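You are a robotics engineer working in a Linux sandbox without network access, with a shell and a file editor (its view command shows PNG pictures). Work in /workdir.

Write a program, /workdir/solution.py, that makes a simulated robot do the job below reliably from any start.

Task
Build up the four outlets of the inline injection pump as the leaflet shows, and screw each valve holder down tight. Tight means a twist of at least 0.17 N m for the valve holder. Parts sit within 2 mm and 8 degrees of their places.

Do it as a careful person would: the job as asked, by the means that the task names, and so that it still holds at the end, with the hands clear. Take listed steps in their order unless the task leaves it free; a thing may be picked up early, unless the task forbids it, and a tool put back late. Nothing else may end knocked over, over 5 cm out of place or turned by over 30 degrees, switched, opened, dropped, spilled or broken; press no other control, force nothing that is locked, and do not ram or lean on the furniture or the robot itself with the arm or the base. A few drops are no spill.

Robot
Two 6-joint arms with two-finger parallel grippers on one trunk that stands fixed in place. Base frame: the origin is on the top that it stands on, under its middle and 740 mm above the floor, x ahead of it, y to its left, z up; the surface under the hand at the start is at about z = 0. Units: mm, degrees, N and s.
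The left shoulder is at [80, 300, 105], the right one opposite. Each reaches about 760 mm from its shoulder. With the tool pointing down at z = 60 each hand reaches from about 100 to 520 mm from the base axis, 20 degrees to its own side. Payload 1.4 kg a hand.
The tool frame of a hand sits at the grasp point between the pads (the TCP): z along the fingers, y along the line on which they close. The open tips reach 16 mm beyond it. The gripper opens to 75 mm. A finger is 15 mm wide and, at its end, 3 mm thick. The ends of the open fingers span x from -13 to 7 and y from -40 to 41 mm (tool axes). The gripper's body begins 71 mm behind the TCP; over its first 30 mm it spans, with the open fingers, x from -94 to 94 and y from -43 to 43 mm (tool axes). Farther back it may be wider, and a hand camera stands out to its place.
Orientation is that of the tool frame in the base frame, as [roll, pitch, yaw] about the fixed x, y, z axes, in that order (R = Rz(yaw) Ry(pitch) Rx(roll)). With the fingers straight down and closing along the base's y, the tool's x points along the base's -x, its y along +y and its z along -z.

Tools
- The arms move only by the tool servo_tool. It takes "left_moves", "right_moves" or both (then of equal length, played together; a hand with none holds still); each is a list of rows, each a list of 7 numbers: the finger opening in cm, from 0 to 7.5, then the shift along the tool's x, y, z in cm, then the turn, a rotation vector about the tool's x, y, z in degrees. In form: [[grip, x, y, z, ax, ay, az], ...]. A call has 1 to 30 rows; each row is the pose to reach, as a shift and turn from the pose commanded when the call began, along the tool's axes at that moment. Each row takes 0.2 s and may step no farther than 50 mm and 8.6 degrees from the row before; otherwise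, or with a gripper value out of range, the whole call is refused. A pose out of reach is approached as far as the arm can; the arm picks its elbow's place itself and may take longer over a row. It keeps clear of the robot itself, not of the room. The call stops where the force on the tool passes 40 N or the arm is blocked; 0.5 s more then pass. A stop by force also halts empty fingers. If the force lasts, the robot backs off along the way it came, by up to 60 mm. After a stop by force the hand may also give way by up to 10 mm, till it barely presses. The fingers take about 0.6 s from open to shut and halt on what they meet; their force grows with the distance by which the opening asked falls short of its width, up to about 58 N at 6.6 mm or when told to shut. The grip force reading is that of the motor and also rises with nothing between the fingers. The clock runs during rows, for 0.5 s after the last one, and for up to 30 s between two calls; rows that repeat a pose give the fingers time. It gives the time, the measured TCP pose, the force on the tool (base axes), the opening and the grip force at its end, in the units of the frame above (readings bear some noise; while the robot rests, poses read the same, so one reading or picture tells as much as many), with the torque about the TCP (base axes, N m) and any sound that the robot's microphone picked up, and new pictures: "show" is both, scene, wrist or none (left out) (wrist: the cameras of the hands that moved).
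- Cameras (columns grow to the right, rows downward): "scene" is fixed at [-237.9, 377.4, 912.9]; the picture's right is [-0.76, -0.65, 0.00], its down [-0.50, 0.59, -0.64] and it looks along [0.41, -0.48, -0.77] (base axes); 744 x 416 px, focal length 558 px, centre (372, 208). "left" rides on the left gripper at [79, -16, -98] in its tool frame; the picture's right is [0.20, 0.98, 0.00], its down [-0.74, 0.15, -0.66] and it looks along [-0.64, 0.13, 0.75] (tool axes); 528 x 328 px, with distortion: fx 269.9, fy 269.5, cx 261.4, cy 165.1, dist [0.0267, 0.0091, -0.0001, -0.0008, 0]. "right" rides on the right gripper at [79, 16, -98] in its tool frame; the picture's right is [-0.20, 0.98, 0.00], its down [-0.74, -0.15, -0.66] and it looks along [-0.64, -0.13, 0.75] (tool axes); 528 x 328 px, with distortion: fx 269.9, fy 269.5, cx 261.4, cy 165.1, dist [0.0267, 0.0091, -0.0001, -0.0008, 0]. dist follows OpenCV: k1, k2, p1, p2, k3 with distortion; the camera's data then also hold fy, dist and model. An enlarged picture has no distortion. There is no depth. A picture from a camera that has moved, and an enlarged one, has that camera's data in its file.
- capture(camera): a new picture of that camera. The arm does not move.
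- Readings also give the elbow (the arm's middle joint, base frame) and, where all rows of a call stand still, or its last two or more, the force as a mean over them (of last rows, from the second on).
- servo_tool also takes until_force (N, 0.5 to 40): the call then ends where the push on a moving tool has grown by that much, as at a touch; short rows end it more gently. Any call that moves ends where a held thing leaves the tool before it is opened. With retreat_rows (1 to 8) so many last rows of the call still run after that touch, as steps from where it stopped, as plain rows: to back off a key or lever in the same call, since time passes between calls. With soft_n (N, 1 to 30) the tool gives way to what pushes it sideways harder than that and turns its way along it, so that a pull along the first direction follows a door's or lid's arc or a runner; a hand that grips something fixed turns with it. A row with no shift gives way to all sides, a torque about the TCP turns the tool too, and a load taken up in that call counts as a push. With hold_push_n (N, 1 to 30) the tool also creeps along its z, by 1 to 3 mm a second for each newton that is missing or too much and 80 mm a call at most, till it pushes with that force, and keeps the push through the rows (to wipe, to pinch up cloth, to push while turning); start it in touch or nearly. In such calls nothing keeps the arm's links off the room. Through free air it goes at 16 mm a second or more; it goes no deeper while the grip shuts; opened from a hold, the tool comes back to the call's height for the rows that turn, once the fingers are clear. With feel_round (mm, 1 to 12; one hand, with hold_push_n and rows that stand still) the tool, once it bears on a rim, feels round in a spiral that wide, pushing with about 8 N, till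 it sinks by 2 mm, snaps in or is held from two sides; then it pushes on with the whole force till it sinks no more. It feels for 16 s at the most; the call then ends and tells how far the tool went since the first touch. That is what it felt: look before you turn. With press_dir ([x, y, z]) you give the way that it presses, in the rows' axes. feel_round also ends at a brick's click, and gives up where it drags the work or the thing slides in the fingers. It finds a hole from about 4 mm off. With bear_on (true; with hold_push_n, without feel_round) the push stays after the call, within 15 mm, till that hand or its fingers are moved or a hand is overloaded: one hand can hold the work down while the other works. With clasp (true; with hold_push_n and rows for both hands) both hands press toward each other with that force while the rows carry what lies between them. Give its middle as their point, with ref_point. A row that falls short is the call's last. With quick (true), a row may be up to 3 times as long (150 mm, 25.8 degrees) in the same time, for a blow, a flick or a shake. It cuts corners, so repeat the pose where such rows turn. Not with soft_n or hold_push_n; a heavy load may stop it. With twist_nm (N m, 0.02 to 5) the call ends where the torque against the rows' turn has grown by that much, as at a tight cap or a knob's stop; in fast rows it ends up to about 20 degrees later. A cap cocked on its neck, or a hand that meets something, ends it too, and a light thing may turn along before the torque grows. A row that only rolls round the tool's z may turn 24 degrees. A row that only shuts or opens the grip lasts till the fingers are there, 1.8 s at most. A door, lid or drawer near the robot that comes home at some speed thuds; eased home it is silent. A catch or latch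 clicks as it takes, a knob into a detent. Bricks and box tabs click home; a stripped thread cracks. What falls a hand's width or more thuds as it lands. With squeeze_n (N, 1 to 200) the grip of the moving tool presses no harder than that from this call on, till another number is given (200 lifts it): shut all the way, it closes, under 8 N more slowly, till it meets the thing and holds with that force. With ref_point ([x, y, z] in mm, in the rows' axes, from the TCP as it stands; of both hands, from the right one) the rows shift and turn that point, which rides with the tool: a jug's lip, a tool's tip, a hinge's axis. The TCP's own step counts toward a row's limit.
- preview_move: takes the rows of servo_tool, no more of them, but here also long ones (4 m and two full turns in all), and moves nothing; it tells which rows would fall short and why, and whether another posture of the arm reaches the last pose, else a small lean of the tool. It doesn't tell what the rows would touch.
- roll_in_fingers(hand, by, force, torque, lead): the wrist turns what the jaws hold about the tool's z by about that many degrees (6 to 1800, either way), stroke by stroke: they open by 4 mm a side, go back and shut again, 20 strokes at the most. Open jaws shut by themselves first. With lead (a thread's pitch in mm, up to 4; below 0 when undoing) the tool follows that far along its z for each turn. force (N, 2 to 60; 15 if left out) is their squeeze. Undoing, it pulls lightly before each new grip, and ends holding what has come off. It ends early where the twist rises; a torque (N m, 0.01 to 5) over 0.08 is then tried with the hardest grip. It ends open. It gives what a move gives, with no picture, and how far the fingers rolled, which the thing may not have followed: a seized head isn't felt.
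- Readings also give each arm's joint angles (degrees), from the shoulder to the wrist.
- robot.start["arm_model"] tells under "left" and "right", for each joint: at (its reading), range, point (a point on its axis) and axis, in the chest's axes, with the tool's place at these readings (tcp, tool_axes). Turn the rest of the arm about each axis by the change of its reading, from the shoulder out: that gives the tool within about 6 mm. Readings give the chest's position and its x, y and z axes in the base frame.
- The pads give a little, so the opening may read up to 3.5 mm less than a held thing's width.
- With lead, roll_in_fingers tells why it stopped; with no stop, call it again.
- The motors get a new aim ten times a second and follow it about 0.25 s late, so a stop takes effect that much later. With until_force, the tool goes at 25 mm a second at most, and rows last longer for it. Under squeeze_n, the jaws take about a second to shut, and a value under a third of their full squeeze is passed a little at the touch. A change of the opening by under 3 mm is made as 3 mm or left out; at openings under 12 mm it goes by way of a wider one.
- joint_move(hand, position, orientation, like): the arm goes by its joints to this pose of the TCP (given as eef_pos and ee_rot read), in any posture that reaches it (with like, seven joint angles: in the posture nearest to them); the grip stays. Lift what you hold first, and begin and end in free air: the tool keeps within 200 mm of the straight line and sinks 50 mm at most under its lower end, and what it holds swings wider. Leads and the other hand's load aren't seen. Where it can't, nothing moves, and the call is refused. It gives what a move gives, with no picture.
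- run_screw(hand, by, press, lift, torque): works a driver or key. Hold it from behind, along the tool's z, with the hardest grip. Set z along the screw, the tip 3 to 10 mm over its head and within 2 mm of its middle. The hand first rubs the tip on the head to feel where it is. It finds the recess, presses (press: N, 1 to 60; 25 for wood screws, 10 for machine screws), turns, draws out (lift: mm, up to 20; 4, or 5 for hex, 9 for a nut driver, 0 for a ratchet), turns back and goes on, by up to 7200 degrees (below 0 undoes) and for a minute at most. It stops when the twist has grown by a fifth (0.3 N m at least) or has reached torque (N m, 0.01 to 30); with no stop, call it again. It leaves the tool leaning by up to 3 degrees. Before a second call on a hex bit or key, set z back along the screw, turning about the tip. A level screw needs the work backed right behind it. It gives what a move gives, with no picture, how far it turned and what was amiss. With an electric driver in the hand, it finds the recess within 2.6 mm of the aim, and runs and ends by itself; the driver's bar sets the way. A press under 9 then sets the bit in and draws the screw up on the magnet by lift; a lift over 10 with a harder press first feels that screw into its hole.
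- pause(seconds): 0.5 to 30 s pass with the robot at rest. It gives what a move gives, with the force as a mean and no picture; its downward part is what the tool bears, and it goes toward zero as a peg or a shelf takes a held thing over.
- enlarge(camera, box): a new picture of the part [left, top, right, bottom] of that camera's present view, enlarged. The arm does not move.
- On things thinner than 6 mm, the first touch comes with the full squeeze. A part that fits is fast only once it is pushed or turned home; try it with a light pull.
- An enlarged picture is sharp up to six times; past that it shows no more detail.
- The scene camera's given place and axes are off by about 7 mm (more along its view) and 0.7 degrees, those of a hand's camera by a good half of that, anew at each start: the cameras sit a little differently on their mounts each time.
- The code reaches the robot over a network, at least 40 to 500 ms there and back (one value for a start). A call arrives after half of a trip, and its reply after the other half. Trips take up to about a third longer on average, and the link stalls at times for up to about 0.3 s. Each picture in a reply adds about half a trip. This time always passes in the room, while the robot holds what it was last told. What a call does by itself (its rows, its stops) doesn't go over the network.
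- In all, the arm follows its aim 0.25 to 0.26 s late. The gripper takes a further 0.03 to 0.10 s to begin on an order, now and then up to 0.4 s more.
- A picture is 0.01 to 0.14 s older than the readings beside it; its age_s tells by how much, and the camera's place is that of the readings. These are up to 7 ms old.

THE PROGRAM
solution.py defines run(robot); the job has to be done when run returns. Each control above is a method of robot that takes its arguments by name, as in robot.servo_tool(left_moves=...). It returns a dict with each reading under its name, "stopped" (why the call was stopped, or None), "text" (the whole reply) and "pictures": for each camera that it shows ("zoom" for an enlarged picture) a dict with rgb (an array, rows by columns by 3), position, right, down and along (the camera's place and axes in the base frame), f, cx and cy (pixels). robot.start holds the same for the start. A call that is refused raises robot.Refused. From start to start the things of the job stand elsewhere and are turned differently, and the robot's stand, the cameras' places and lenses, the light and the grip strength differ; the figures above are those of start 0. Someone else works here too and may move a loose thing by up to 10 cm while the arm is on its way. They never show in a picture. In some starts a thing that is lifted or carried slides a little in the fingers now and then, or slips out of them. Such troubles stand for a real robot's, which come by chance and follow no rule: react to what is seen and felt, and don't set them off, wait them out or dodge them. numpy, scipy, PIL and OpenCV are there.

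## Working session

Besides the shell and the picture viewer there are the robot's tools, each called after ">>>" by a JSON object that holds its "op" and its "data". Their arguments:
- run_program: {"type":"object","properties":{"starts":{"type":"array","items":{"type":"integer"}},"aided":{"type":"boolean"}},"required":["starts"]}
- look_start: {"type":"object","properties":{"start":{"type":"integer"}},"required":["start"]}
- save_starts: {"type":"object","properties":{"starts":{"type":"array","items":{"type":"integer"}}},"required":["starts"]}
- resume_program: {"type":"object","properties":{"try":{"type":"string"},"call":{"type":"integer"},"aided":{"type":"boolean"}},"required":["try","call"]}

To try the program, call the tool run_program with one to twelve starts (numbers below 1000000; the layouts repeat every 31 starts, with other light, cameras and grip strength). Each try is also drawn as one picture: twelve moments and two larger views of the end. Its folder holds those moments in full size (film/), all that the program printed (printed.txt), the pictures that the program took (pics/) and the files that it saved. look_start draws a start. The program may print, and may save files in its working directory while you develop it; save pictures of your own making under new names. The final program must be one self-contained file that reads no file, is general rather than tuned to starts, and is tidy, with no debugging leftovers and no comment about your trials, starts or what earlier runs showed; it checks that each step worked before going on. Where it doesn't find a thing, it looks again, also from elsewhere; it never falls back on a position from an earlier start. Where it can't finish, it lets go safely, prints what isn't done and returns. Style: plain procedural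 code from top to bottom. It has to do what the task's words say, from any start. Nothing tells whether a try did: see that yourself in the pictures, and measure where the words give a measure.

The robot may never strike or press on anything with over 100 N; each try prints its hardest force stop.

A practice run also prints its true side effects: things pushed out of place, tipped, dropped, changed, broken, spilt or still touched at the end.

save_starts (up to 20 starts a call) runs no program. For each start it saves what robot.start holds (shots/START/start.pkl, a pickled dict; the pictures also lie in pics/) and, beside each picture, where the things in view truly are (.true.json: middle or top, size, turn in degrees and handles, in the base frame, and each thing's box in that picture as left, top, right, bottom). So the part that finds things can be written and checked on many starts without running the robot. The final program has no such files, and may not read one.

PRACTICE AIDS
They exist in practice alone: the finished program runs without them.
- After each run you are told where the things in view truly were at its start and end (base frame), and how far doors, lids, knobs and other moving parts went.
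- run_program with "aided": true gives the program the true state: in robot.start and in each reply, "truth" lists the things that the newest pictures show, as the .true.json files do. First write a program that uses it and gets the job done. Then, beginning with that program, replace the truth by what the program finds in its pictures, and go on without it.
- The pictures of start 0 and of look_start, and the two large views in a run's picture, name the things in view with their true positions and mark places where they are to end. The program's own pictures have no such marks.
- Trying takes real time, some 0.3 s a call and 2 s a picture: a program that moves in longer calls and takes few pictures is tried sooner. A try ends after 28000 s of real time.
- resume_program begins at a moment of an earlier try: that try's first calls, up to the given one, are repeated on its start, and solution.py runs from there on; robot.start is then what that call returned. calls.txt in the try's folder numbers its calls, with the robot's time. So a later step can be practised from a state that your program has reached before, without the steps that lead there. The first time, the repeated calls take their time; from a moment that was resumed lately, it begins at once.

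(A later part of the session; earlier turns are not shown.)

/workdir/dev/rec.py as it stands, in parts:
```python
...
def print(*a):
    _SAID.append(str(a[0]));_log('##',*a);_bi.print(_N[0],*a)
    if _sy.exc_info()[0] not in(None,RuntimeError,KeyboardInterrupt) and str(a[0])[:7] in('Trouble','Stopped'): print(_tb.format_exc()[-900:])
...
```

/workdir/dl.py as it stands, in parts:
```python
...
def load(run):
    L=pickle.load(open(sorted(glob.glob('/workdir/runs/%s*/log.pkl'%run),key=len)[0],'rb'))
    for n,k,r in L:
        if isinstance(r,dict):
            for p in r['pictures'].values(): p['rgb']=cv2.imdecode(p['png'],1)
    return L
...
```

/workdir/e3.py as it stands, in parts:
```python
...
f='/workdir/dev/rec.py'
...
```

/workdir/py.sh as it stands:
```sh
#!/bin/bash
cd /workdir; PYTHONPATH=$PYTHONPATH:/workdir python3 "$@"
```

```bash
cd /workdir; cat src/f_looks.py; cat rp.py; cat mk.sh rs.sh; ls runs/050_start35 | head -20; head -c 1500 runs/050_start35/calls.txt
```

```text
# ---------------------------------------------------------------- looking with the hand camera

def hand_picture(raw, q, width):
    pic = prepare(raw, tool_at(q) @ S.camera)
    pic.q, pic.width = q, width
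    return aim(pic)


def aim(pic, T=None):
    """Set the picture's camera, and the fingers in front of it, by the present calibration or by a tool's pose."""
    T = tool_at(pic.q) if T is None else T
    pic.camera, pic.cover = T @ S.camera, [(T, fingers(round(pic.width), 1.2))]
    return pic


def pictures(point=None, zoom=3.0):
    """The hand camera's present picture, and an enlarged one round the point."""
    hand = S.arm.hand
    raw = S.reply['pictures'].get(hand) or S.robot.capture(camera=hand)['pictures'][hand]
    pics = [hand_picture(raw, S.q, S.width)]
    if point is not None:
        size = np.array(pics[0].rgb.shape[1::-1])
        middle = np.clip(project(pics[0], point), size / zoom / 2, size - size / zoom / 2)
        corners = np.r_[middle - size / zoom / 2, middle + size / zoom / 2]
        pics.append(hand_picture(S.robot.enlarge(camera=hand, box=corners.tolist())['pictures']['zoom'], S.q, S.width))
    return pics


def find_fingers(pics):
    """Set where the camera is on the hand, by the fingers' outline in pictures with the same opening."""
    edges = []
    for s in (1, -1):
        y = pics[0].width / 2 + 0.07
        edges += line((5.5, s * y, 15.5), (-5, s * y, 15.5)) + line((-6.5, s * y, 14.3), (-21, s * y, -5.3))
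        edges += line((6.43, s * (y + 3.26), 12.5), (6.69, s * (y + 5.87), -2.5))
        edges += line((6.2, s * (y + 0.4), 15.6), (6.5, s * (y + 2.2), 15.9)) * 2
    form = shape(edges, [], step=0.8)
    mean = SimpleNamespace(**vars(pics[0]))
    mean.im = np.percentile([features(pic.rgb, 0.7) for pic in pics], 70, axis=0).astype('f4') * np.float32([1, 0, 0])
    mean.gx, mean.gy = gradients(mean.im)
    mean.camera, mean.cover = S.camera, []
    points, ways = outline(edges, 1.5, np.zeros(3))
    normals = normals_of(mean, points, ways)[1]
    shifts = np.stack(np.meshgrid(*[np.arange(-10, 10.1, 1.0)] * 3), -1).reshape(-1, 3)
    g = contrast(mean, project(mean, points[:, None] + shifts), normals)
    start = pose(shifts[(g / (g + 0.05)).mean(0).argmax()])
    found = fit([mean], [(start, form)], [], start, (3, 3, 3, 0.2, 0.2, 0.2), (1.5, 1, 1, 0.7, 0.7, 0.7))
    S.camera = inv(found.motion @ start) @ S.camera
    return found.score


def held_thing():
    return [(tool() @ inv(S.hold), S.held.kind.form)] if S.held else []


def locate(pics, anchor, wide=0.0):
    """Correct the tool's pose by the pump or the board in the pictures, searching as wide as given. Gives the fit."""
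    own = [p for p in S.parts if p.anchor is anchor is S.board]
    shown = [(anchor.pose, anchor.form)] + [(pose_of(p), p.kind.form) for p in own]
    others = [(pose_of(p), p.kind.form) for p in S.parts if p.anchor and not p.anchor is anchor is S.board]
    others += [(a.pose, a.form) for a in (S.pump, S.board) if a is not anchor] + held_thing()
    T, start = tool_at(pics[0].q), np.eye(4)
    if wide:
        start = align(pics[0], shown, others, wide)
        found = fit(pics, [(start @ P, form) for P, form in shown], others, start @ T, (8, 8, 8, 3, 3, 3),
                    (5, 4, 4, 3, 3, 2, 2, 1.5, 1, 0.7, 0.7))
    else:
        found = fit(pics, shown, others, T, (1.5, 1.5, 1.5, 0.15, 0.15, 0.15), (3, 2, 1.5, 1, 0.7, 0.4))
    found.good = found.score > 0.35 and found.count > 60
    if found.good:
        S.fix = inv(found.motion @ start) @ S.fix
        spread = inv(found.info + np.eye(6) * 1e-2) * 2 + PLAY
        found.sighting = SimpleNamespace(q=pics[0].q, anchor=anchor, weight=inv(spread),
                                         tool=inv(anchor.pose) @ tool_at(pics[0].q))
        for pic in pics:
            aim(pic).doubt = 0.25
    return found


def locate_nearer(pics, point):
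    """Correct the tool's pose by whichever of pump and board is nearer to the point and shows."""
    for anchor in sorted((S.pump, S.board), key=lambda a: norm(a.pose[:2, 3] - point[:2])):
        if locate(pics, anchor).good:
            break
    return pics


def look(anchor, point, zoom=3.0, learn=False):
    """Pictures round the point, with the tool's pose corrected by the anchor. To learn keeps that for calibrating."""
    pics = pictures(point, zoom)
    if anchor is S.table:
        return locate_nearer(pics, point)
    found = locate(pics, anchor)
    if not found.good:
        found = locate(pics, anchor, 4)
    if not found.good:
        S.moved = anchor
        raise RuntimeError(f'the {anchor.name} is not where it was')
    if learn:
        S.sightings.append(found.sighting)
    return pics


def shows(pic, points, screens):
    """How well the picture shows each point: not behind the screens, and less at its rim, from afar or at a slant."""
    eye, seen = pic.camera[:3, 3], in_view(pic, points)
    if seen.any():
        seen[seen] = ~hidden(points[seen], eye, screens + pic.cover)
    uv = project(pic, points)
    inside = np.minimum(uv, pic.rgb.shape[1::-1] - uv).min(1).clip(0, 45) / 45
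    return seen * inside * unit(eye - points)[:, 2].clip(0) ** 1.5 * np.minimum(1, 280 / norm(eye - points, axis=1))


def best_view(point, distances, worth, earlier, wary):
    """The way to the posture, unlike the earlier pictures', whose view of the point has most worth, or None.

    A wary view keeps high over all that is not known yet, and over the holders to come.
    """
    S.fix, options = np.eye(4), []
    rays = unit(np.array([(0, -0.37, 1), (0, -0.17, 1), (-0.45, -0.33, 1), (0.45, -0.33, 1)]))
    for turn, lean in itertools.product(range(-105, 106, 35), range(-24, 37, 12)):
        R = flat(0, 0, 0, bearing(point)) @ pose(turn=(0, -lean, 0)) @ flat(0, 0, 0, turn) @ FLIP
        turned_by = [norm(untwist(inv(R) @ tool_at(pic.q))[3:]) for pic in earlier]
        for ray, distance in itertools.product(rays, distances):
            T = pose(point - apply(R @ S.camera, ray * distance)) @ R
            side = unit(aim(S.lens, T).camera[:3, 3] - point)
            novelty = min([1] + [0.1 + wary * angle / 70 + 1.5 * norm(unit(pic.camera[:3, 3] - point) - side)
                                 for pic, angle in zip(earlier, turned_by)])
            if apply(T, (0, 0, TIP))[2] > 110 * wary:
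                options.append((novelty * worth(S.lens), T))
    points, solids = hand_points(75), obstacles() + unseen() + [(S.pump.pose, CROWN)] * wary
    for merit, T in sorted(options, key=lambda option: -option[0]):
        q = joints_for(T, None, 3.0) if merit > 0 else None
        way = q is not None and clearance(q, points, solids, 12 + 10 * wary) >= 1 and route(q)
        if way:
            return way
    return None


def views_of(points, count, distances, screens, zoom=None, slant=None):
    """The pictures of the points from up to count postures, if asked from about a slant. With a zoom they are near
    views, and enlarged too."""
    views, middle = [], points.mean(0)

    def worth(pic):
        off = 0 if slant is None else np.degrees(np.arccos(unit(pic.camera[:3, 3] - middle)[2])) - slant
        return shows(pic, points, screens).sum() / (1 + (off / 7) ** 2)

    for _ in range(count):
        way = best_view(middle, distances, worth, [view[0] for view in views], not zoom)
        if way:
            follow(way, None if S.held else 75, show='wrist')
            views.append(pictures(middle, zoom) if zoom else pictures())
    return views


def register(views, point):
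    """Set the cameras of several views as well as the pump or the board in them allows."""
    for pics in views:
        S.fix = np.eye(4)
        locate_nearer([aim(pic) for pic in pics], point)
    S.fix = np.eye(4)
    return views


def middle_of(k, T):
    return apply(T, (0, 0, k.height / 2))


def refit(pics, part, T, sigma, reaches):
    """Fit a part that is not held, starting from pose T. The motions are along level axes through its middle."""
    found = fit(pics, [(T, part.kind.form)], things(part), pose(middle_of(part.kind, T)), sigma, reaches)
    found.pose = found.motion @ T
    return found


def outline_score(pic, T, form):
    """How well the picture shows the outline of a thing at pose T against what is behind it."""
    uv, normals = normals_of(pic, *seen_edges(pic, [(T, form)], things()))
    hull = cv2.convexHull(project(pic, apply(T, form.corners)).astype('f4'))
    outer = [cv2.pointPolygonTest(hull, p, True) < 2 for p in uv]
    return support(pic, uv, normals)[outer].sum() / (sum(outer) + 3) if any(outer) else 0.0


def check_hold(pics):
    """See whether the held part has slid in the fingers, most likely straight down, and go by that from now on."""
    k, T = S.held.kind, tool() @ inv(S.hold)

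    def fit_from(slide, sigma):
        start = T @ pose((0, 0, k.waist)) @ twist(slide) @ pose((0, 0, -k.waist))
        found = fit(pics, [(start, k.form)], things(), start @ pose((0, 0, k.waist)), sigma, (2, 1.5, 1, 0.6, 0.4))
        found.pose = found.motion @ start
        found.slid = apply(inv(T) @ found.pose, (0, 0, k.waist)) - (0, 0, k.waist)
        found.tipped = lean_of(inv(T) @ found.pose)
        found.merit = (found.score + outline_score(pics[-1], found.pose, k.form)
                       - norm(found.slid * (0.07, 0.07, 0.015)) - 0.015 * found.tipped)
        return found

    best = fit_from(np.zeros(6), (0.6, 0.3, 0.6, 0.5, 1.5, 2))
    if best.score < 0.5:
        downs = np.arange(2.5, -min(15, k.height - k.waist + k.bite), -2.5)
        fits = [fit_from((0, 0, z, 0, 0, 0), (0.3, 0.3, 2, 0.5, 1, 2)) for z in downs]
        fits += [fit_from((x, 0, z, 0, pivot, 0), (2, 0.3, 2, 1, 6, 8))
                 for x in (-3, 0, 3) for z in downs[:4] for pivot in (-12, 0, 12)]
        other = max(fits, key=lambda found: found.merit)
        best = other if other.merit > best.merit + 0.4 else best
    if best.score > 0.4 and (norm(best.slid) > 1.0 or best.tipped > 1.5 + 30 / k.height):
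        S.hold = inv(best.pose) @ tool()


"replay logged replies through the present code"
from dl import *
import dl
class Out(BaseException): pass
class Replay:
    def __init__(s,L,n): s.L=L;s.n=n;s.start=L[0][2]
    def __getattr__(s,name):
        def g(**k):
            s.n+=1
            if s.n>=len(s.L) or s.L[s.n][0]!=name: raise Out((s.n,name))
            return s.L[s.n][2]
        return g
def cks(run): return sorted(int(f.split('ck_')[1][:-4]) for f in glob.glob('/workdir/runs/%s/ck_[0-9]*.pkl'%run))
def goto(run,L,n):
    dl._ck(run,str(n));S.robot=Replay(L,n);k=n
    while 'right_eef_pos' not in L[k][2]: k-=1
    note(L[k][2])
    p=S.lens;p.im=features(p.rgb,0.8)
def wake():
    for p in S.before: p.im=features(p.rgb,0.8);p.gx,p.gy=gradients(p.im);p.field=cv2.GaussianBlur(directions(p.im),(0,0),1.6)
#!/bin/bash
# mk.sh [extra files]  -> solution.py with the practice wrapper
cd /workdir; cat src/[a-y]_*.py "$@" dev/rec.py > solution.py; python3 -m py_compile solution.py && wc -l solution.py
#!/bin/bash
# rs.sh run call [extra python]  -> solution.py that resumes from that checkpoint
cd /workdir; printf "\n\n_RESUME=('$1',$2)\n$3\n" > /tmp/res.py; ./mk.sh /tmp/res.py
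calls.txt
ck_100.pkl
ck_1002.pkl
ck_111.pkl
ck_1137.pkl
ck_1187.pkl
ck_150.pkl
ck_155.pkl
ck_187.pkl
ck_191.pkl
ck_228.pkl
ck_232.pkl
ck_263.pkl
ck_267.pkl
ck_294.pkl
ck_299.pkl
ck_331.pkl
ck_335.pkl
ck_373.pkl
ck_377.pkl
1 0.2 s enlarge
2 0.7 s enlarge
3 1.2 s enlarge
4 1.8 s enlarge
5 13.8 s servo_tool
6 15.9 s servo_tool
7 16.6 s preview_move
8 20.7 s servo_tool
9 22.7 s servo_tool
10 23.5 s preview_move
11 30.4 s servo_tool
12 31.4 s servo_tool
13 33.4 s servo_tool
14 34.2 s preview_move
15 37.5 s servo_tool
16 39.5 s servo_tool
17 40.4 s preview_move
18 45.6 s servo_tool
19 47.7 s servo_tool
20 48.7 s preview_move
21 52.0 s servo_tool
22 54.0 s servo_tool
23 55.7 s preview_move
24 62.6 s servo_tool
25 63.8 s servo_tool
26 65.8 s servo_tool
27 67.6 s preview_move
28 73.8 s servo_tool
29 75.9 s servo_tool
30 78.0 s preview_move
31 80.3 s servo_tool
32 82.3 s servo_tool
33 89.1 s preview_move
34 94.6 s servo_tool
35 96.6 s servo_tool
36 97.6 s preview_move
37 102.0 s servo_tool
38 104.0 s servo_tool
39 104.8 s preview_move
40 110.4 s servo_tool
41 112.5 s servo_tool
42 113.4 s preview_move
43 120.3 s servo_tool
44 122.9 s servo_tool
45 125.0 s servo_tool
46 125.8 s preview_move
47 132.7 s servo_tool
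48 134.7 s servo_tool
49 135.7 s preview_move
50 142.1 s servo_tool
51 144.1 s servo_tool
52 145.1 s preview_move
53 149.7 s servo_tool
54 151.7 s servo_tool
55 155.1 s preview_move
56 159.7 s servo_tool
57 161.8 s servo_tool
58 162.3 s enlarge
59 163.2 s preview_move
60 166.4 s servo_tool
61 168.4 s servo_tool
62 168.9 s enlarge
63 173.9 s preview_move
64 176.5 s servo_tool
65 178.6 s servo_tool
66 179.0 s enlarge
67 179.9 s preview_move
68 186.8 s servo_tool
69 188.3 s servo_tool
70 190.4 s ser
```

```bash
cd /workdir; cat src/j_search.py; cat dl.py; cat t60.py; sed -n 1,200p src/b_shapes.py | grep -n -A14 "^KINDS"
```

```text
# ---------------------------------------------------------------- searching for parts

ANY_LEAN = (20, 40, 60, 75, 100, 120, 140, 160)


def lowest(k, T):
    return apply(T, k.form.corners)[:, 2].min()


def resting(k, lean, heading):
    """The pose of a part that leans so, with its middle over the origin and its lowest point at height 0."""
    T = flat(0, 0, 0, heading) @ pose(turn=(0, lean, 0)) @ pose((0, 0, -k.height / 2))
    return shifted(T, -lowest(k, T))


def floor_under(points):
    """The height of the top that lies under each point."""
    heights = np.zeros(len(points))
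    for anchor in (S.pump, S.board):
        p = apply(inv(anchor.pose), points)
        for planes in anchor.form.solids:
            walls, top = planes[np.abs(planes[:, 2]) < 0.1], planes[planes[:, 2].argmax()]
            inside = (p @ walls[:, :3].T + walls[:, 3]).max(1) < 0
            heights = np.maximum(heights, inside * (anchor.pose[2, 3] - top[3]))
    return heights


@functools.cache
def view_from(n, angle):
    """What shows of the n-th kind of part to an eye in its x-z plane, at an angle to its axis."""
    form = KINDS[n].form
    eye = form.middle + apply(pose(turn=(0, angle, 0)), (0, 0, 190))
    points, ways = outline(form.edges, 1.0, eye)
    shown = ~hidden(points, eye, [(np.eye(4), form)])
    return points[shown], ways[shown]


def matches(pic, part, point):
    """Poses near the point at which the part's outline matches the picture, with their scores: for each top there
    and each lean, the best few."""
    k, cell, found = part.kind, 0.8, []
    n, size = [other is k for other in KINDS].index(True), int(k.form.radius * 1.5 / cell)
    shifts, eye = grid((0, 0), (22, 22), cell, 0), pic.camera[:3, 3]
    floor = floor_under((point + shifts).reshape(-1, 3)).reshape(shifts.shape[:2])
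    for z, lean in itertools.product(np.unique(floor), k.rests + ANY_LEAN[:4 if k.reversible else 8]):
        poses = [pose((*point[:2], z)) @ resting(k, lean, heading)
                 for heading in range(0, 360, 360 if lean % 180 == 0 else 10 if 30 < lean < 150 else 30)]
        middle, scores = middle_of(k, poses[0]), []
        field = edge_field([pic], grid(middle, np.full(2, (len(floor) // 2 + size) * cell), cell, middle[2]), cell)
        for T in poses:
            x, y, up = apply(inv(T), eye) - k.form.middle
            points, ways = view_from(n, round(np.degrees(np.arctan2(np.hypot(x, y), up)) / 5) * 5)
            facing = T @ flat(0, 0, 0, np.degrees(np.arctan2(y, x)))
            a, b = (apply(facing, p) - eye for p in (points, points + 0.1 * ways))
            a, b = (eye + p * (middle[2] - eye[2]) / p[:, 2:] for p in (a, b))
            scores.append(match(field, (a - middle) / cell, b - a, size) / len(a))
        scores = np.array(scores) * cv2.dilate((floor == z).astype('u1'), np.ones((17, 17))) * (floor <= z)
        for _ in range(6 if lean in k.rests else 1):
            m, i, j = np.unravel_index(scores.argmax(), scores.shape)
            found.append((scores[m, i, j], pose(shifts[i, j]) @ poses[m]))
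            scores[:, norm(shifts - shifts[i, j], axis=2) < 5] = 0
    return found


def likeness(im, k, sheen=0.45):
    """From 0 to 1 for each pixel: how much it has the colour of that kind of part, which may shine so much brighter."""
    off = im - S.beige - k.colour
    off[..., 0] /= np.where(off[..., 0] > 0, sheen, 0.45)
    return np.exp(-0.5 * ((off / (1, 0.17, 0.09)) ** 2).sum(-1)).astype('f4')


def core(k, T):
    """Points inside a part at pose T."""
    return apply(T, k.form.middle + np.vstack([(k.form.corners - k.form.middle) * (0.8, 0.8, s) for s in (0.85, 0.4)]))


def plausible(pics, part, T):
    """From 0 to 1: whether there is room for the part at pose T, and a picture shows its colour, or glare, there."""
    points, best = core(part.kind, T), 0
    holes = [bore(i)[:2, 3] for i in range(4)] + [apply(S.board.pose, (KINDS[0].home[0], v, 0))[:2] for v in COLUMNS]
    in_hole = norm(holes - middle_of(part.kind, T)[:2], axis=1).min() < 2.5
    if not in_hole and np.mean(distances(points, things(part)[1:] + [(flat(0, 0), TABLE)]) < -1) > 0.15:
        return 0.0
    for pic in pics:
        seen = colours(pic, points[shows(pic, points, things(part)) > 0])
        glare = (seen[:, 0] > S.beige[0] + 0.2) & (part.kind.form is not SPRING)
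        best = max(best, np.maximum(likeness(seen, part.kind, 0.8), 0.3 * glare).sum() / (len(seen) + 5))
    return min(1.0, best / 0.35)


def lined_up(pics, part, T):
    """Copies of the pictures with their cameras turned, as far as they are in doubt, so that they show the part at
    pose T. Also the level shift of the part that would do the same on the whole."""
    middle, copies, shifts = middle_of(part.kind, T), [], []
    doubts = np.minimum([pic.doubt + distances(middle[None], things()[:2], 200)[0] / 100 for pic in pics], 2.6)
    for pic, doubt in zip(pics, doubts):
        motion = align(pic, [(T, part.kind.form)], things(part), doubt)
        copies.append(SimpleNamespace(**{**vars(pic), 'camera': inv(motion) @ pic.camera}))
        shifts.append(apply(motion, middle) - middle)
    return copies, pose(np.average(shifts, 0, doubts ** -2) * (1, 1, 0))


def judge(pics, part, T):
    """How well the part at pose T matches the pictures, each of which may be a little off, in outline and colour."""
    singly = [refit([pic], part, T, (1, 1, 1, 0.3, 0.3, 2), (1.2, 0.8, 0.6, 0.4)) for pic in pics]
    edges = sum(found.score * found.count for found in singly) / (sum(found.count for found in singly) + 20)
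    return edges * plausible(pics, part, T)


def propped(part, T):
    """Whether the part at pose T has something to rest on at both sides of its middle."""
    form = part.kind.form
    skin = apply(T, form.middle + np.vstack([(form.corners - form.middle) * (1, 1, s) for s in (1, 0.6, 0.2)]))
    touching = skin[distances(skin, things(part) + [(flat(0, 0), TABLE)]) < 1.3] - middle_of(part.kind, T)
    along = touching[:, :2] @ unit(T[:2, 2])
    return (along < 0).any() and (along > 0).any()


def fit_loose(pics, part, T):
    """Fit a part from pose T on. If it does not rest on a flat top there, its lean is free and it counts for less."""
    k, leaning = part.kind, min(abs(lean_of(T) - rest) for rest in part.kind.rests) > 1
    sigma = (3, 3, 3, 10, 10, 10) if leaning else (3, 3, 0.3, 0.2, 0.2, 10)
    pics, shift = lined_up(pics, part, T)
    starts = [T @ flat(0, 0, 0, spin) for spin in ((0, 15, 30, 45) if k.form is HOLDER else (0,))]
    found = max((refit(pics, part, shifted(P, lowest(k, T) - lowest(k, P)), sigma, (2.5, 2, 1.5, 1.5, 1, 1, 0.7))
                 for P in starts), key=lambda found: found.score)
    found.score = judge(pics, part, found.pose) - leaning * (0.06 if propped(part, shift @ found.pose) else 0.15)
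    found.pose = shift @ found.pose
    return found


def identify(pics, part, point):
    """The best fit of the part to near pictures of the place about the point."""
    k = part.kind
    starts = [bore(i, z) for i in range(4) if kind_due(i) is k for z in k.gates + (k.seat,)]
    starts += [S.board.pose @ flat(k.home[0], v, k.home[1]) for v in COLUMNS if k.home]
    starts = [T for T in starts if norm(T[:2, 3] - point[:2]) < 22]
    for pic in pics:
        options = ranked((-score * plausible([pic], part, T), T) for score, T in matches(pic, part, point))
        poses = [T for _, T in options]
        starts += poses[:4] + [T for T in poses[4:] if min(abs(lean_of(T) - rest) for rest in k.rests) < 1][:2]
    return max((fit_loose(pics, part, T) for T in starts), key=lambda found: found.score)


def kind_due(i):
    """The kind of part that goes into bore i next."""
    return (KINDS + [None])[sum(p.bore == i for p in S.parts)]


def examine(point):
    """Look closely, from two sides, whether a missing part is near the point. If so, note it and give it."""
    area = point + grid((0, 0), (12, 12), 12, 4).reshape(-1, 3)
    views = views_of(area, 2, (165, 200, 260), things() + furniture(), 2.6)
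    if not views:
        return None
    pics = [view[1] for view in register(views, point)]
    part, found = max(((part, identify(pics, part, point)) for part in {p.kind.name: p for p in missing()}.values()),
                      key=lambda entry: entry[1].score)
    if found.score < (0.5 if part.place is None and lean_of(found.pose) > 30 else 0.38):
        return None
    k = part.kind
    put(part, found.pose)
    for i in range(4):
        x, y, z = (inv(bore(i, k.seat)) @ found.pose)[:3, 3]
        if kind_due(i) is k and np.hypot(x, y) < 3 and -5 < z < (13 if k.form is WASHER else k.play):
            seat(part, i)
            part.place = flat(BORES[i], 0, k.seat + z * (k.form is HOLDER), yaw_of(inv(bore(i)) @ found.pose))
    return part


def missing():
    return [p for p in S.parts if not p.anchor and p is not S.held]


def silhouettes(pic, parts):
    """A mask of the picture, a little wider than the parts (pose, shape) that stand out from their tops."""
    mask = np.zeros(pic.rgb.shape[:2], 'u1')
    for T, form in parts:
        corners = apply(T, form.middle + 1.15 * (form.corners - form.middle))
        if in_view(pic, corners[0], -60) and corners[:, 2].max() > floor_under(T[None, :3, 3])[0]:
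            cv2.fillConvexPoly(mask, cv2.convexHull(project(pic, corners).astype('i4')), 1)
    return mask


def likelihood(pics, k, places):
    """For each place, how much the pictures show something new there that has the colour of that kind of part."""
    total, count = 0, 0.2
    for pic in pics:
        new = likeness(pic.im, k) * pic.changed * (1 - silhouettes(pic, things()[2:]))
        weight = shows(pic, places, things() + furniture())
        total += weight * sample(cv2.GaussianBlur(new, (0, 0), 5), project(pic, places).reshape(2, -1, 2)).ravel()
        count += weight
    return total / count


def search(pics, searched=()):
    """Examine the likeliest places for the missing parts, apart from those that pictures already searched show well."""
    cells = CELLS[(norm(CELLS - foot_of(S.arm), axis=2) < 560) & (CELLS[..., 0] > -40)]
    cells = cells[distances(cells + (0, 0, 4), furniture()) > 10]
    cells[:, 2] = floor_under(cells)
    for k in KINDS:
        places, in_vain = np.vstack([cells + (0, 0, z) for z in (min(k.height, 8), min(k.height + 8, 26))]), 0
        open_to_doubt = np.ones(len(places))
        for pic in searched if any(p.kind is k and p.place is not None for p in missing()) else ():
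            open_to_doubt *= (1 - shows(pic, places, things() + furniture())) ** 3
        while in_vain < 5 and any(p.kind is k for p in missing()):
            for point in S.in_vain:
                open_to_doubt[norm(places[:, :2] - point[:2], axis=1) < 20] = 0
            heat = likelihood(pics, k, places) * open_to_doubt
            if heat.max() < 0.05:
                break
            point = places[heat.argmax()]
            if not examine(point):
                S.in_vain.append(point)
                in_vain += 1


def look_again():
    """New pictures from the postures of the survey. Marked in them is what has changed, and where parts stood then."""
    pics = []
    for before in S.before:
        way = route(before.q)
        if way:
            follow(way, 75, show='wrist')
            pics += register([pictures()], before.camera[:3, 3])[0]
            pics[-1].changed = changes(pics[-1], before) | silhouettes(pics[-1], S.at_first)
    return pics


def take_stock(point):
    """After a trouble at the point: see whether the loose parts are in their places, and find those that are not."""
    pics, examined = look_again(), len(S.in_vain)
    for part in [p for p in S.parts if p.anchor and p.bore is None]:
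        T = pose_of(part)
        clear = [pic for pic in pics if shows(pic, apply(T, [(0, 0, part.kind.height)]), things(part))[0] > 0.3]
        if clear and max(judge([pic], part, T) for pic in lined_up(clear, part, T)[0]) < 0.35:
            part.anchor = None
            examine(middle_of(part.kind, T))
    search(pics)
    for centre in (point, *apply(S.pump.pose, [(0, 90, 0), (0, -90, 0)]), S.board.pose[:3, 3]):
        if missing():
            area = grid(centre, (140, 140), 20, 0).reshape(-1, 3)
            area[:, 2] = floor_under(area) + 5
            views = views_of(area, 3, (220, 300), things()[:2] + furniture())
            search([view[0] for view in register(views, centre)], pics)
    if len(S.in_vain) == examined:
        S.in_vain = []


import pickle,glob,time,sys
exec(''.join(open(f).read() for f in sorted(glob.glob('/workdir/src/[a-y]_*.py'))))
from mont import mont
np.set_printoptions(linewidth=200,suppress=True)
def load(run):
    L=pickle.load(open(sorted(glob.glob('/workdir/runs/%s*/log.pkl'%run),key=len)[0],'rb'))
    for n,k,r in L:
        if isinstance(r,dict):
            for p in r['pictures'].values(): p['rgb']=cv2.imdecode(p['png'],1)
    return L
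def draw(pic,things,others=[],s=2,im=None,col=(255,0,255)):
    if im is None: im=cv2.resize(pic.rgb,None,fx=s,fy=s,interpolation=cv2.INTER_CUBIC)
    p,w=seen_edges(pic,things,others)
    for u in (project(pic,p)+.5)*s-.5: cv2.circle(im,(int(u[0]*16),int(u[1]*16)),12,col,-1,cv2.LINE_AA,4)
    return im
def sheet(L,calls,out='/tmp/m1.png',cols=3,scale=1):
    ims=[]
    for c in calls:
        for p in L[c][2]['pictures'].values():
            im=p['rgb'].copy();cv2.putText(im,str(c),(4,14),0,.5,(255,0,255),2);ims.append(im)
    mont(ims,out,cols,scale)
def track(L,show=None):
    begin(SimpleNamespace(start=L[0][2]));C=reading();out=[]
    for i,(n,k,r) in enumerate(L):
        if n!='servo_tool' or isinstance(r,str) or 'right_moves' not in k: continue
        q0=S.q;note(r);rows=np.array(k['right_moves']);path=[C@twist(x[1:]*(10,10,10,1,1,1)) for x in rows];C=path[-1]
        if r['stopped']: C=reading()
        qs=[];q=q0
        for P in path:
            z=solve(chain,P,q,S.arm.limits+[[-20],[20]]);q=q if z is None else z;qs.append(q)
        out.append((i,q0,np.array(qs),S.q))
        if show and i in show: print(i,len(rows),r['clock'],reading()[:3,3],'e',(reading()[:3,3]-C[:3,3]).round(1),'dq',(S.q-qs[-1]).round(2),'last',(qs[-1]-qs[max(-len(qs),-6)]).round(2),r['right_force'],r['right_width'],r['right_grip_force'],(r['stopped'] or '')[:40])
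    return out
class _U(pickle.Unpickler):
    def persistent_load(s,n): return None if n=='robot' else KINDS[int(n[1])] if n[0]=='K' else globals()[n]
def ck(run,name):
    vars(S).update(_U(open(sorted(glob.glob('/workdir/runs/%s*/ck_%s.pkl'%(run,name)),key=len)[0],'rb')).load())
def pics_at(L,c):
    "hand pictures of call c (a move with show) and of the enlargements that follow"
    k=c
    while 'right_eef_pos' not in L[k][2]: k-=1
    note(L[k][2]);out=[]
    for j in range(c,len(L)):
        if j>c and L[j][0] not in('enlarge','capture'): break
        for n,p in L[j][2]['pictures'].items():
            if n=='right' or n=='zoom' and L[j][1]['camera']=='right': out.append(hand_picture(p,S.q,S.width))
    return out
_ck=ck
def ck(run,name):
    _ck(run,name);S.refused=[];S.back=getattr(S,'back',0);S.cal=S.cal if len(S.cal)>21 else np.insert(S.cal,18,[0,0]);S.aim=S.q
    for p in getattr(S,'before',[]): p.im=features(p.rgb,0.8);p.gx,p.gy=gradients(p.im);p.field=cv2.GaussianBlur(directions(p.im),(0,0),1.6)
    for p in S.parts: p.kind=[k for k in KINDS if k.name==p.kind.name][0]
_ck2=ck
def ck(run,name):
    _ck2(run,name)
    if not hasattr(S,'clutter'): map_clutter(S.taken&~S.bare)
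def first_ck(run): return str(min(int(f.split('ck_')[1][:-4]) for f in glob.glob('/workdir/runs/%s/ck_[0-9]*.pkl'%run)))
from rp import *
import sys,copy
run=sys.argv[1];L=load(run);out=[]
old=dl.check_hold
def hook(pics):
    k=S.held.kind
    if k.form is not WASHER:
        out.append(dict(run=run,n=S.robot.n,kind=KINDS.index(k),hold=S.hold,tool=tool(),things=[(T,[n for n in('PUMP','BOARD','BARREL','VALVE','WASHER','SPRING','HOLDER') if vars(dl)[n] is f][0]) for T,f in things()],
          pics=[SimpleNamespace(**{a:b for a,b in vars(p).items() if a not in('im','gx','gy','field','cover')}) for p in pics]))
    old(pics)
    if k.form is not WASHER: out[-1]['after']=S.hold
dl.check_hold=hook
for n in cks(run):
    goto(run,L,n)
    if hasattr(S,'_at'): continue
    if not S.held and any(p.bore is not None and not p.done for p in S.parts): continue
    try: dl.advance()
    except Out as e: print(run,n,'out',e)
    except Exception as e: print(run,n,repr(e))
pickle.dump(out,open('/tmp/hold_%s.pkl'%run,'wb'));print(run,len(out))
```

```bash
cd /workdir; grep -n -B12 -A16 "KINDS = " src/*.py | cut -d- -f3- | head -70; cat dev/rec.py | head -70; cat > t70.py <<'EOF'
from rp import *
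import sys
for run in sys.argv[1:]:
    L=pickle.load(open('/workdir/runs/%s/log.pkl'%run,'rb'))
    F=[]
    for i,(n,k,r) in enumerate(L):
        if n=='servo_tool' and isinstance(r,dict) and 'right_moves' in k:
            F.append((i,norm(r['right_force']),*r['right_force'],r['right_width'],r['right_eef_pos'][2],len(k['right_moves'])))
    F=np.array(F)
    print(run,len(L),np.percentile(F[:,1],[50,90,99,100]).round(1),[(int(f[0]),round(f[1]),round(f[5]),round(f[6])) for f in F if f[1]>14][:45])
EOF
(time ./py.sh t70.py 050_start35 050_start33 050_start40 050_start46) 2>&1 | tail -20
```

```text
def kind(name, form, colour, height, home, width, waist, bite, gates, release, seat, play, rests, slack):
    """colour: its brightness and colour contrasts, less those of the table.
    home: the row on the board and the height of the foot there.
    width, waist, bite: the fingers close on that width at that height, and their tips reach so far beyond it.
    gates, release, seat: the foot's heights over the pump where it may catch, where it is let go and where it sits.
    play: how much higher it may seem in a picture and still be in place.
    rests: the leans at which it rests on a flat top. slack: the lean from which it falls back on its foot."""
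    return SimpleNamespace(**locals(), reversible=form is WASHER or form is SPRING)


BLACK, STEEL, COPPER, BRASS = (-1.15, -0.19, -0.08), (-0.45, -0.13, -0.04), (-0.45, 0.66, -0.14), (-0.45, 0.57, 0.24)
22.5), -34, -60, 6, (0, 85.4, 180), 3),
         kind('delivery valve', VALVE, STEEL, 22.3, (-22, 12), 14, 11.3, 4.3, (0,), -5.5, -12.7, 3, (0, 109), 28),
         kind('copper washer', WASHER, COPPER, 2, (30, 20), 22, 1, 2.3, (9.5, 5), 0.6, -8.5, 3.5, (0,), 45),
         kind('valve spring', SPRING, BLACK, 19, (80, 12), 11.5, 13, 5, (9.5,), 4, 3.3, 7.5, (0, 90), 14),
         kind('valve holder', HOLDER, BRASS, 47, None, 22, 27, 5, (22, 3.5), -1.4, -7, 7.5, (0, 90), 10)]
SQUEEZE = 35


def bore(i, z=0.0, yaw=0.0):
    return S.pump.pose @ flat(BORES[i], 0, z, yaw)


def scene_pictures():
    """The scene camera's view, in four enlarged pieces."""
    h, w = S.robot.start['pictures']['scene']['rgb'].shape[:2]
    boxes = [[x * w, y * h, (x + 0.53) * w, (y + 0.53) * h] for x in (0, 0.47) for y in (0, 0.47)]
    return [prepare(S.robot.enlarge(camera='scene', box=b)['pictures']['zoom']) for b in boxes]

# ======== practice-only recording wrapper
import sys as _sy, pickle as _pk, time as _tm, traceback as _tb, os as _os, builtins as _bi, glob as _gl
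np.set_printoptions(suppress=True,linewidth=200)
_LOG=[];_N=[0];_OUT=[None];_HOOK=globals().get('_HOOK',[]);_RESUME=globals().get('_RESUME')
_T0=[_tm.time()];_SAID=[];_LIMIT=globals().get('_LIMIT',3600);_TROUBLES=globals().get('_TROUBLES',5)
def _log(*a):
    if _OUT[0] is None: _OUT[0]=open('detail.txt','w')
    _bi.print('%4d'%_N[0],*a,file=_OUT[0],flush=True)
def print(*a):
    _SAID.append(str(a[0]));_log('##',*a);_bi.print(_N[0],*a)
    if _sy.exc_info()[0] not in(None,RuntimeError,KeyboardInterrupt) and str(a[0])[:7] in('Trouble','Stopped'): print(_tb.format_exc()[-900:])
def _pack(r):
    d=dict(r);d['pictures']={c:{**{k:v for k,v in p.items() if k!='rgb'},'png':cv2.imencode('.png',np.asarray(p['rgb']),[16,1])[1]} for c,p in r.get('pictures',{}).items()};return d
class _Rec:
    def __init__(s,r): s.r=r;s.start=r.start;s.Refused=r.Refused;_LOG.extend([('skip',{},'')]*_N[0]);_LOG.append(('start',{},_pack(r.start)))
    def __getattr__(s,n):
        f=getattr(s.r,n)
        def g(**k):
            for h in _HOOK: k=h(n,k) or k
            if _tm.time()-_T0[0]>_LIMIT or sum(l.startswith('Trouble') for l in _SAID)>_TROUBLES: raise KeyboardInterrupt('dev limit')
            try: r=f(**k)
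            except s.Refused as e: _log('REFUSED',n,e);raise
            _LOG.append((n,k,_pack(r)));_N[0]+=1
            if r.get('stopped'): _log('   [stopped: %s]'%r['stopped'])
            if n=='servo_tool' and any(w in r['text'] for w in('thud','crack','click')): _log('   [sound]',[l for l in r['text'].split(chr(10)) if any(w in l for w in('thud','crack','click'))])
            return r
        return g
def _ps(T): return '(%.1f %.1f %.1f lean %.0f head %.0f)'%(*T[:3,3],lean_of(T),np.degrees(np.arctan2(T[1,2],T[0,2])) if lean_of(T)>2 else yaw_of(T))
_ST=[]
def _trace(name,before=None,after=None):
    f=globals()[name]
    def g(*a,**k):
        if before: before(*a,**k)
        _ST.append(name);t=_tm.process_time()
        try: r=f(*a,**k)
        finally: _ST.pop()
        if after: after(r,_tm.process_time()-t,*a,**k)
        return r
    globals()[name]=g
def _tilt(h): return round(np.degrees(np.arctan2(h[0,2],-h[2,2])))
def _traces():
    _trace('advance',lambda:_save('%d'%_N[0]))
    _trace('recover',lambda p:(setattr(S,'_at',p),_save('%d'%_N[0]),delattr(S,'_at'),_log('RECOVER',p.round())))
    _trace('survey',None,lambda r,t:_log('survey',S.cal.round(1),_ps(S.pump.pose),_ps(S.board.pose),'cpu %.0f'%t))
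    for n in('grip_for_bore','grip_to_set_aside'): _trace(n,None,lambda r,t,p,i='-':_log('PLAN',p.kind.name,'bore',i,_ps(pose_of(p)),r and('tilt',_tilt(r[1]),'yaw',round(yaw_of(r[0])),r[2]),'cpu %.1f'%t))
    _trace('washer_height',None,lambda r,t,*a:_log('    washer height',r))
    _trace('measure');_trace('locate',None,lambda r,t,pics,a,w=0:(not r.good or w or norm(r.x[:3])>2) and 'register' not in _ST and ('measure' not in _ST or w<4 and r.count>150) and 'locate_nearer' not in _ST and _log('     locate',a.name,w,r.x.round(1),round(r.score,2),r.count))
    _trace('refit',None,lambda r,t,pics,p,*a:_ST and _ST[-1] in('watch','sits') and _log('   ',_ST[-1],r.x.round(1),round(r.score,2),r.count,*(('err',untwist(inv(S._goal())@tool()).round(1)) if _ST[-1]=='watch' else())))
    _trace('watch');_trace('register');_trace('locate_nearer')
    _trace('take',lambda p,turn,hold,w:setattr(S,'_goal',lambda:pose_of(p)@turn@hold),lambda r,t,p,turn,hold,w:_log('  taken',untwist(hold@inv(S.hold)).round(1),S.width))
    _trace('fit',None,lambda r,t,*a:_ST and _ST[-1]=='check_hold' and a[4][0]<1 and setattr(S,'_h',(r.x.round(1),round(r.score,2))))
    _trace('check_hold',lambda p:setattr(S,'_old',S.hold),lambda r,t,p:S._old is not S.hold and _log('    HOLD CHANGED',untwist(S._old@inv(S.hold)).round(1),*S._h))
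    _trace('foot_in_bore',None,lambda r,t,i:_log('    foot',r.round(1),'held',*S._h,S.reply[S.arm.hand+'_force'],S.width))
    _trace('sits',None,lambda r,t,p:_log('  SITS' if r else '  NOT SITTING',p.kind.name,p.bore,'clock',S.reply['clock']))
    _trace('stir',lambda *a,**k:_log('    stir'))
    _trace('tap',lambda *a:print('tap'))
    _trace('set_aside',lambda:print('set aside',S.held.kind.name,_tilt(S.hold)))
    _trace('turn_holder',None,lambda r,t,i,h,z,a,**k:_log('    turn',round(a),np.round(r,1),'Mz',twist_felt(),S.reply[S.arm.hand+'_force'],S.width))
    _trace('watch_holder',None,lambda r,t,*a,**k:_log('   holder',np.round(r,1)))
    _trace('screw',None,lambda r,t,p:_log('  TIGHT',p.bore,S.reply['clock']))
    _trace('identify',None,lambda r,t,pics,p,c:_log('    identify',p.kind.name,_ps(r.pose),round(r.score,2),'cpu %.1f'%t))
    _trace('examine',lambda c:(setattr(S,'_pt',c),_save('e%d'%_N[0]),_log('  examine',c.round())),lambda r,t,c:(_log if 'survey' in _ST else print)('examined',c.round(),r and (r.kind.name,_ps(pose_of(r)),r.bore)))
    _trace('search',None,lambda r,t,pics,*a:_log('  searched',len(pics),'cpu %.1f'%t,'missing',[p.kind.name for p in missing()]))
    _trace('look_again',None,lambda r,t:_log('  looked again',len(r),'of',len(S.before)))
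_run=run
def run(robot):
    t=_T0[0]=_tm.time();_traces()
    try:
        if _RESUME:
050_start35 1191 [ 1.3  3.1 26.3 31.6] [(1020, 15, 33, 43), (1022, 18, 33, 43), (1023, 16, 33, 43), (1024, 16, 33, 43), (1027, 23, 33, 43), (1028, 22, 33, 43), (1029, 22, 33, 43), (1030, 25, 33, 42), (1031, 23, 33, 42), (1034, 26, 33, 42), (1035, 26, 33, 41), (1036, 25, 33, 42), (1037, 27, 33, 41), (1038, 27, 33, 41), (1041, 27, 33, 40), (1042, 28, 33, 40), (1043, 31, 33, 40), (1044, 30, 33, 40), (1045, 32, 33, 40), (1048, 32, 22, 40), (1082, 18, 22, 170), (1093, 17, 22, 170), (1095, 23, 22, 170), (1106, 15, 22, 169), (1108, 15, 22, 168)]
050_start33 1108 [1.2 2.2 4.9 5.5] []
050_start40 1121 [1.2 2.4 4.4 7. ] []
050_start46 1579 [ 1.1  2.1  3.6 10.5] []

real	0m2.387s
user	0m0.885s
sys	0m0.496s
```

```bash
cd /workdir; cat > t70.py <<'EOF'
import sys,pickle,glob,numpy as np
from numpy.linalg import norm
for f in sorted(glob.glob('/workdir/runs/04[2-9]_*/log.pkl')+glob.glob('/workdir/runs/050_*/log.pkl')):
    L=pickle.load(open(f,'rb'))
    F=[]
    for i,(n,k,r) in enumerate(L):
        if n=='servo_tool' and isinstance(r,dict):
            h='right' if 'right_moves' in k else 'left'
            F.append((i,norm(r[h+'_force']),r[h+'_width'],r[h+'_eef_pos'][2],r[h+'_grip_force']))
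    F=np.array(F)
    if len(F): print(f.split('/')[3],len(L),np.percentile(F[:,1],[50,90,99,100]).round(1),[(int(f[0]),round(f[1]),round(f[2]),round(f[3]),round(f[4])) for f in F if f[1]>8][:12])
EOF
(time python3 t70.py) 2>&1 | tail -40
```

```text
042_start11 323 [0.7 0.9 1.  1. ] []
043_start0 189 [0.9 1.  1.  1. ] []
044_start0 1131 [1.1 2.3 4.4 7.3] []
044_start1 1190 [1.2 2.2 4.3 7.6] []
044_start11 1325 [1.2 2.6 5.1 6.3] []
044_start14 1121 [ 1.2  2.4  9.9 23.3] [(776, 8, 21, 182, 31), (777, 12, 21, 181, 30), (778, 8, 21, 181, 31), (781, 17, 21, 180, 30), (782, 16, 21, 179, 30), (785, 22, 21, 176, 31), (787, 23, 21, 171, 28), (789, 19, 21, 172, 27), (790, 20, 22, 168, 28), (851, 9, 33, 175, 2)]
044_start5 1244 [ 1.1  2.1  6.3 29.1] [(730, 14, 33, 38, 0), (731, 17, 33, 39, 0), (732, 20, 33, 38, 0), (733, 22, 33, 38, 0), (734, 29, 33, 38, 0), (737, 24, 41, 38, 0), (1174, 11, 22, 163, 31)]
044_start6 1566 [1.2 2.2 4.8 6.8] []
044_start7 1152 [1.2 2.3 4.1 6.9] []
044_start8 1154 [1.3 2.4 5.3 7.2] []
045_start8 253 [1.  1.8 2.5 2.6] []
046_start8 218 [1.2 2.4 2.9 3. ] []
047_start8 485 [1.2 2.2 3.3 3.4] []
048_start8 873 [1.1 2.1 3.4 6.8] []
049_start0 418 [ 1.4  3.   5.8 25.8] [(83, 20, 75, 80, 0), (84, 26, 75, 79, 0)]
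050_start33 1108 [1.2 2.2 4.9 5.5] []
050_start34 1361 [1.2 2.3 4.1 9.7] [(1274, 10, 22, 163, 31), (1276, 8, 22, 163, 31)]
050_start35 1191 [ 1.3  3.1 26.3 31.6] [(1013, 8, 33, 44, 0), (1016, 9, 33, 44, 0), (1017, 12, 33, 44, 0), (1020, 15, 33, 43, 0), (1021, 12, 33, 43, 0), (1022, 18, 33, 43, 0), (1023, 16, 33, 43, 0), (1024, 16, 33, 43, 0), (1027, 23, 33, 43, 0), (1028, 22, 33, 43, 0), (1029, 22, 33, 43, 0), (1030, 25, 33, 42, 0)]
050_start40 1121 [1.2 2.4 4.4 7. ] []
050_start41 1252 [ 1.2  2.3  4.8 16.3] [(855, 16, 22, 169, 31), (857, 9, 22, 162, 31), (859, 11, 22, 162, 30)]
050_start43 1185 [1.3 2.5 4.8 6.4] []
050_start44 1054 [1.2 2.3 4.5 5.4] []
050_start46 1579 [ 1.1  2.1  3.6 10.5] [(1217, 11, 22, 165, 33)]

real	0m7.144s
user	0m1.013s
sys	0m1.404s
```

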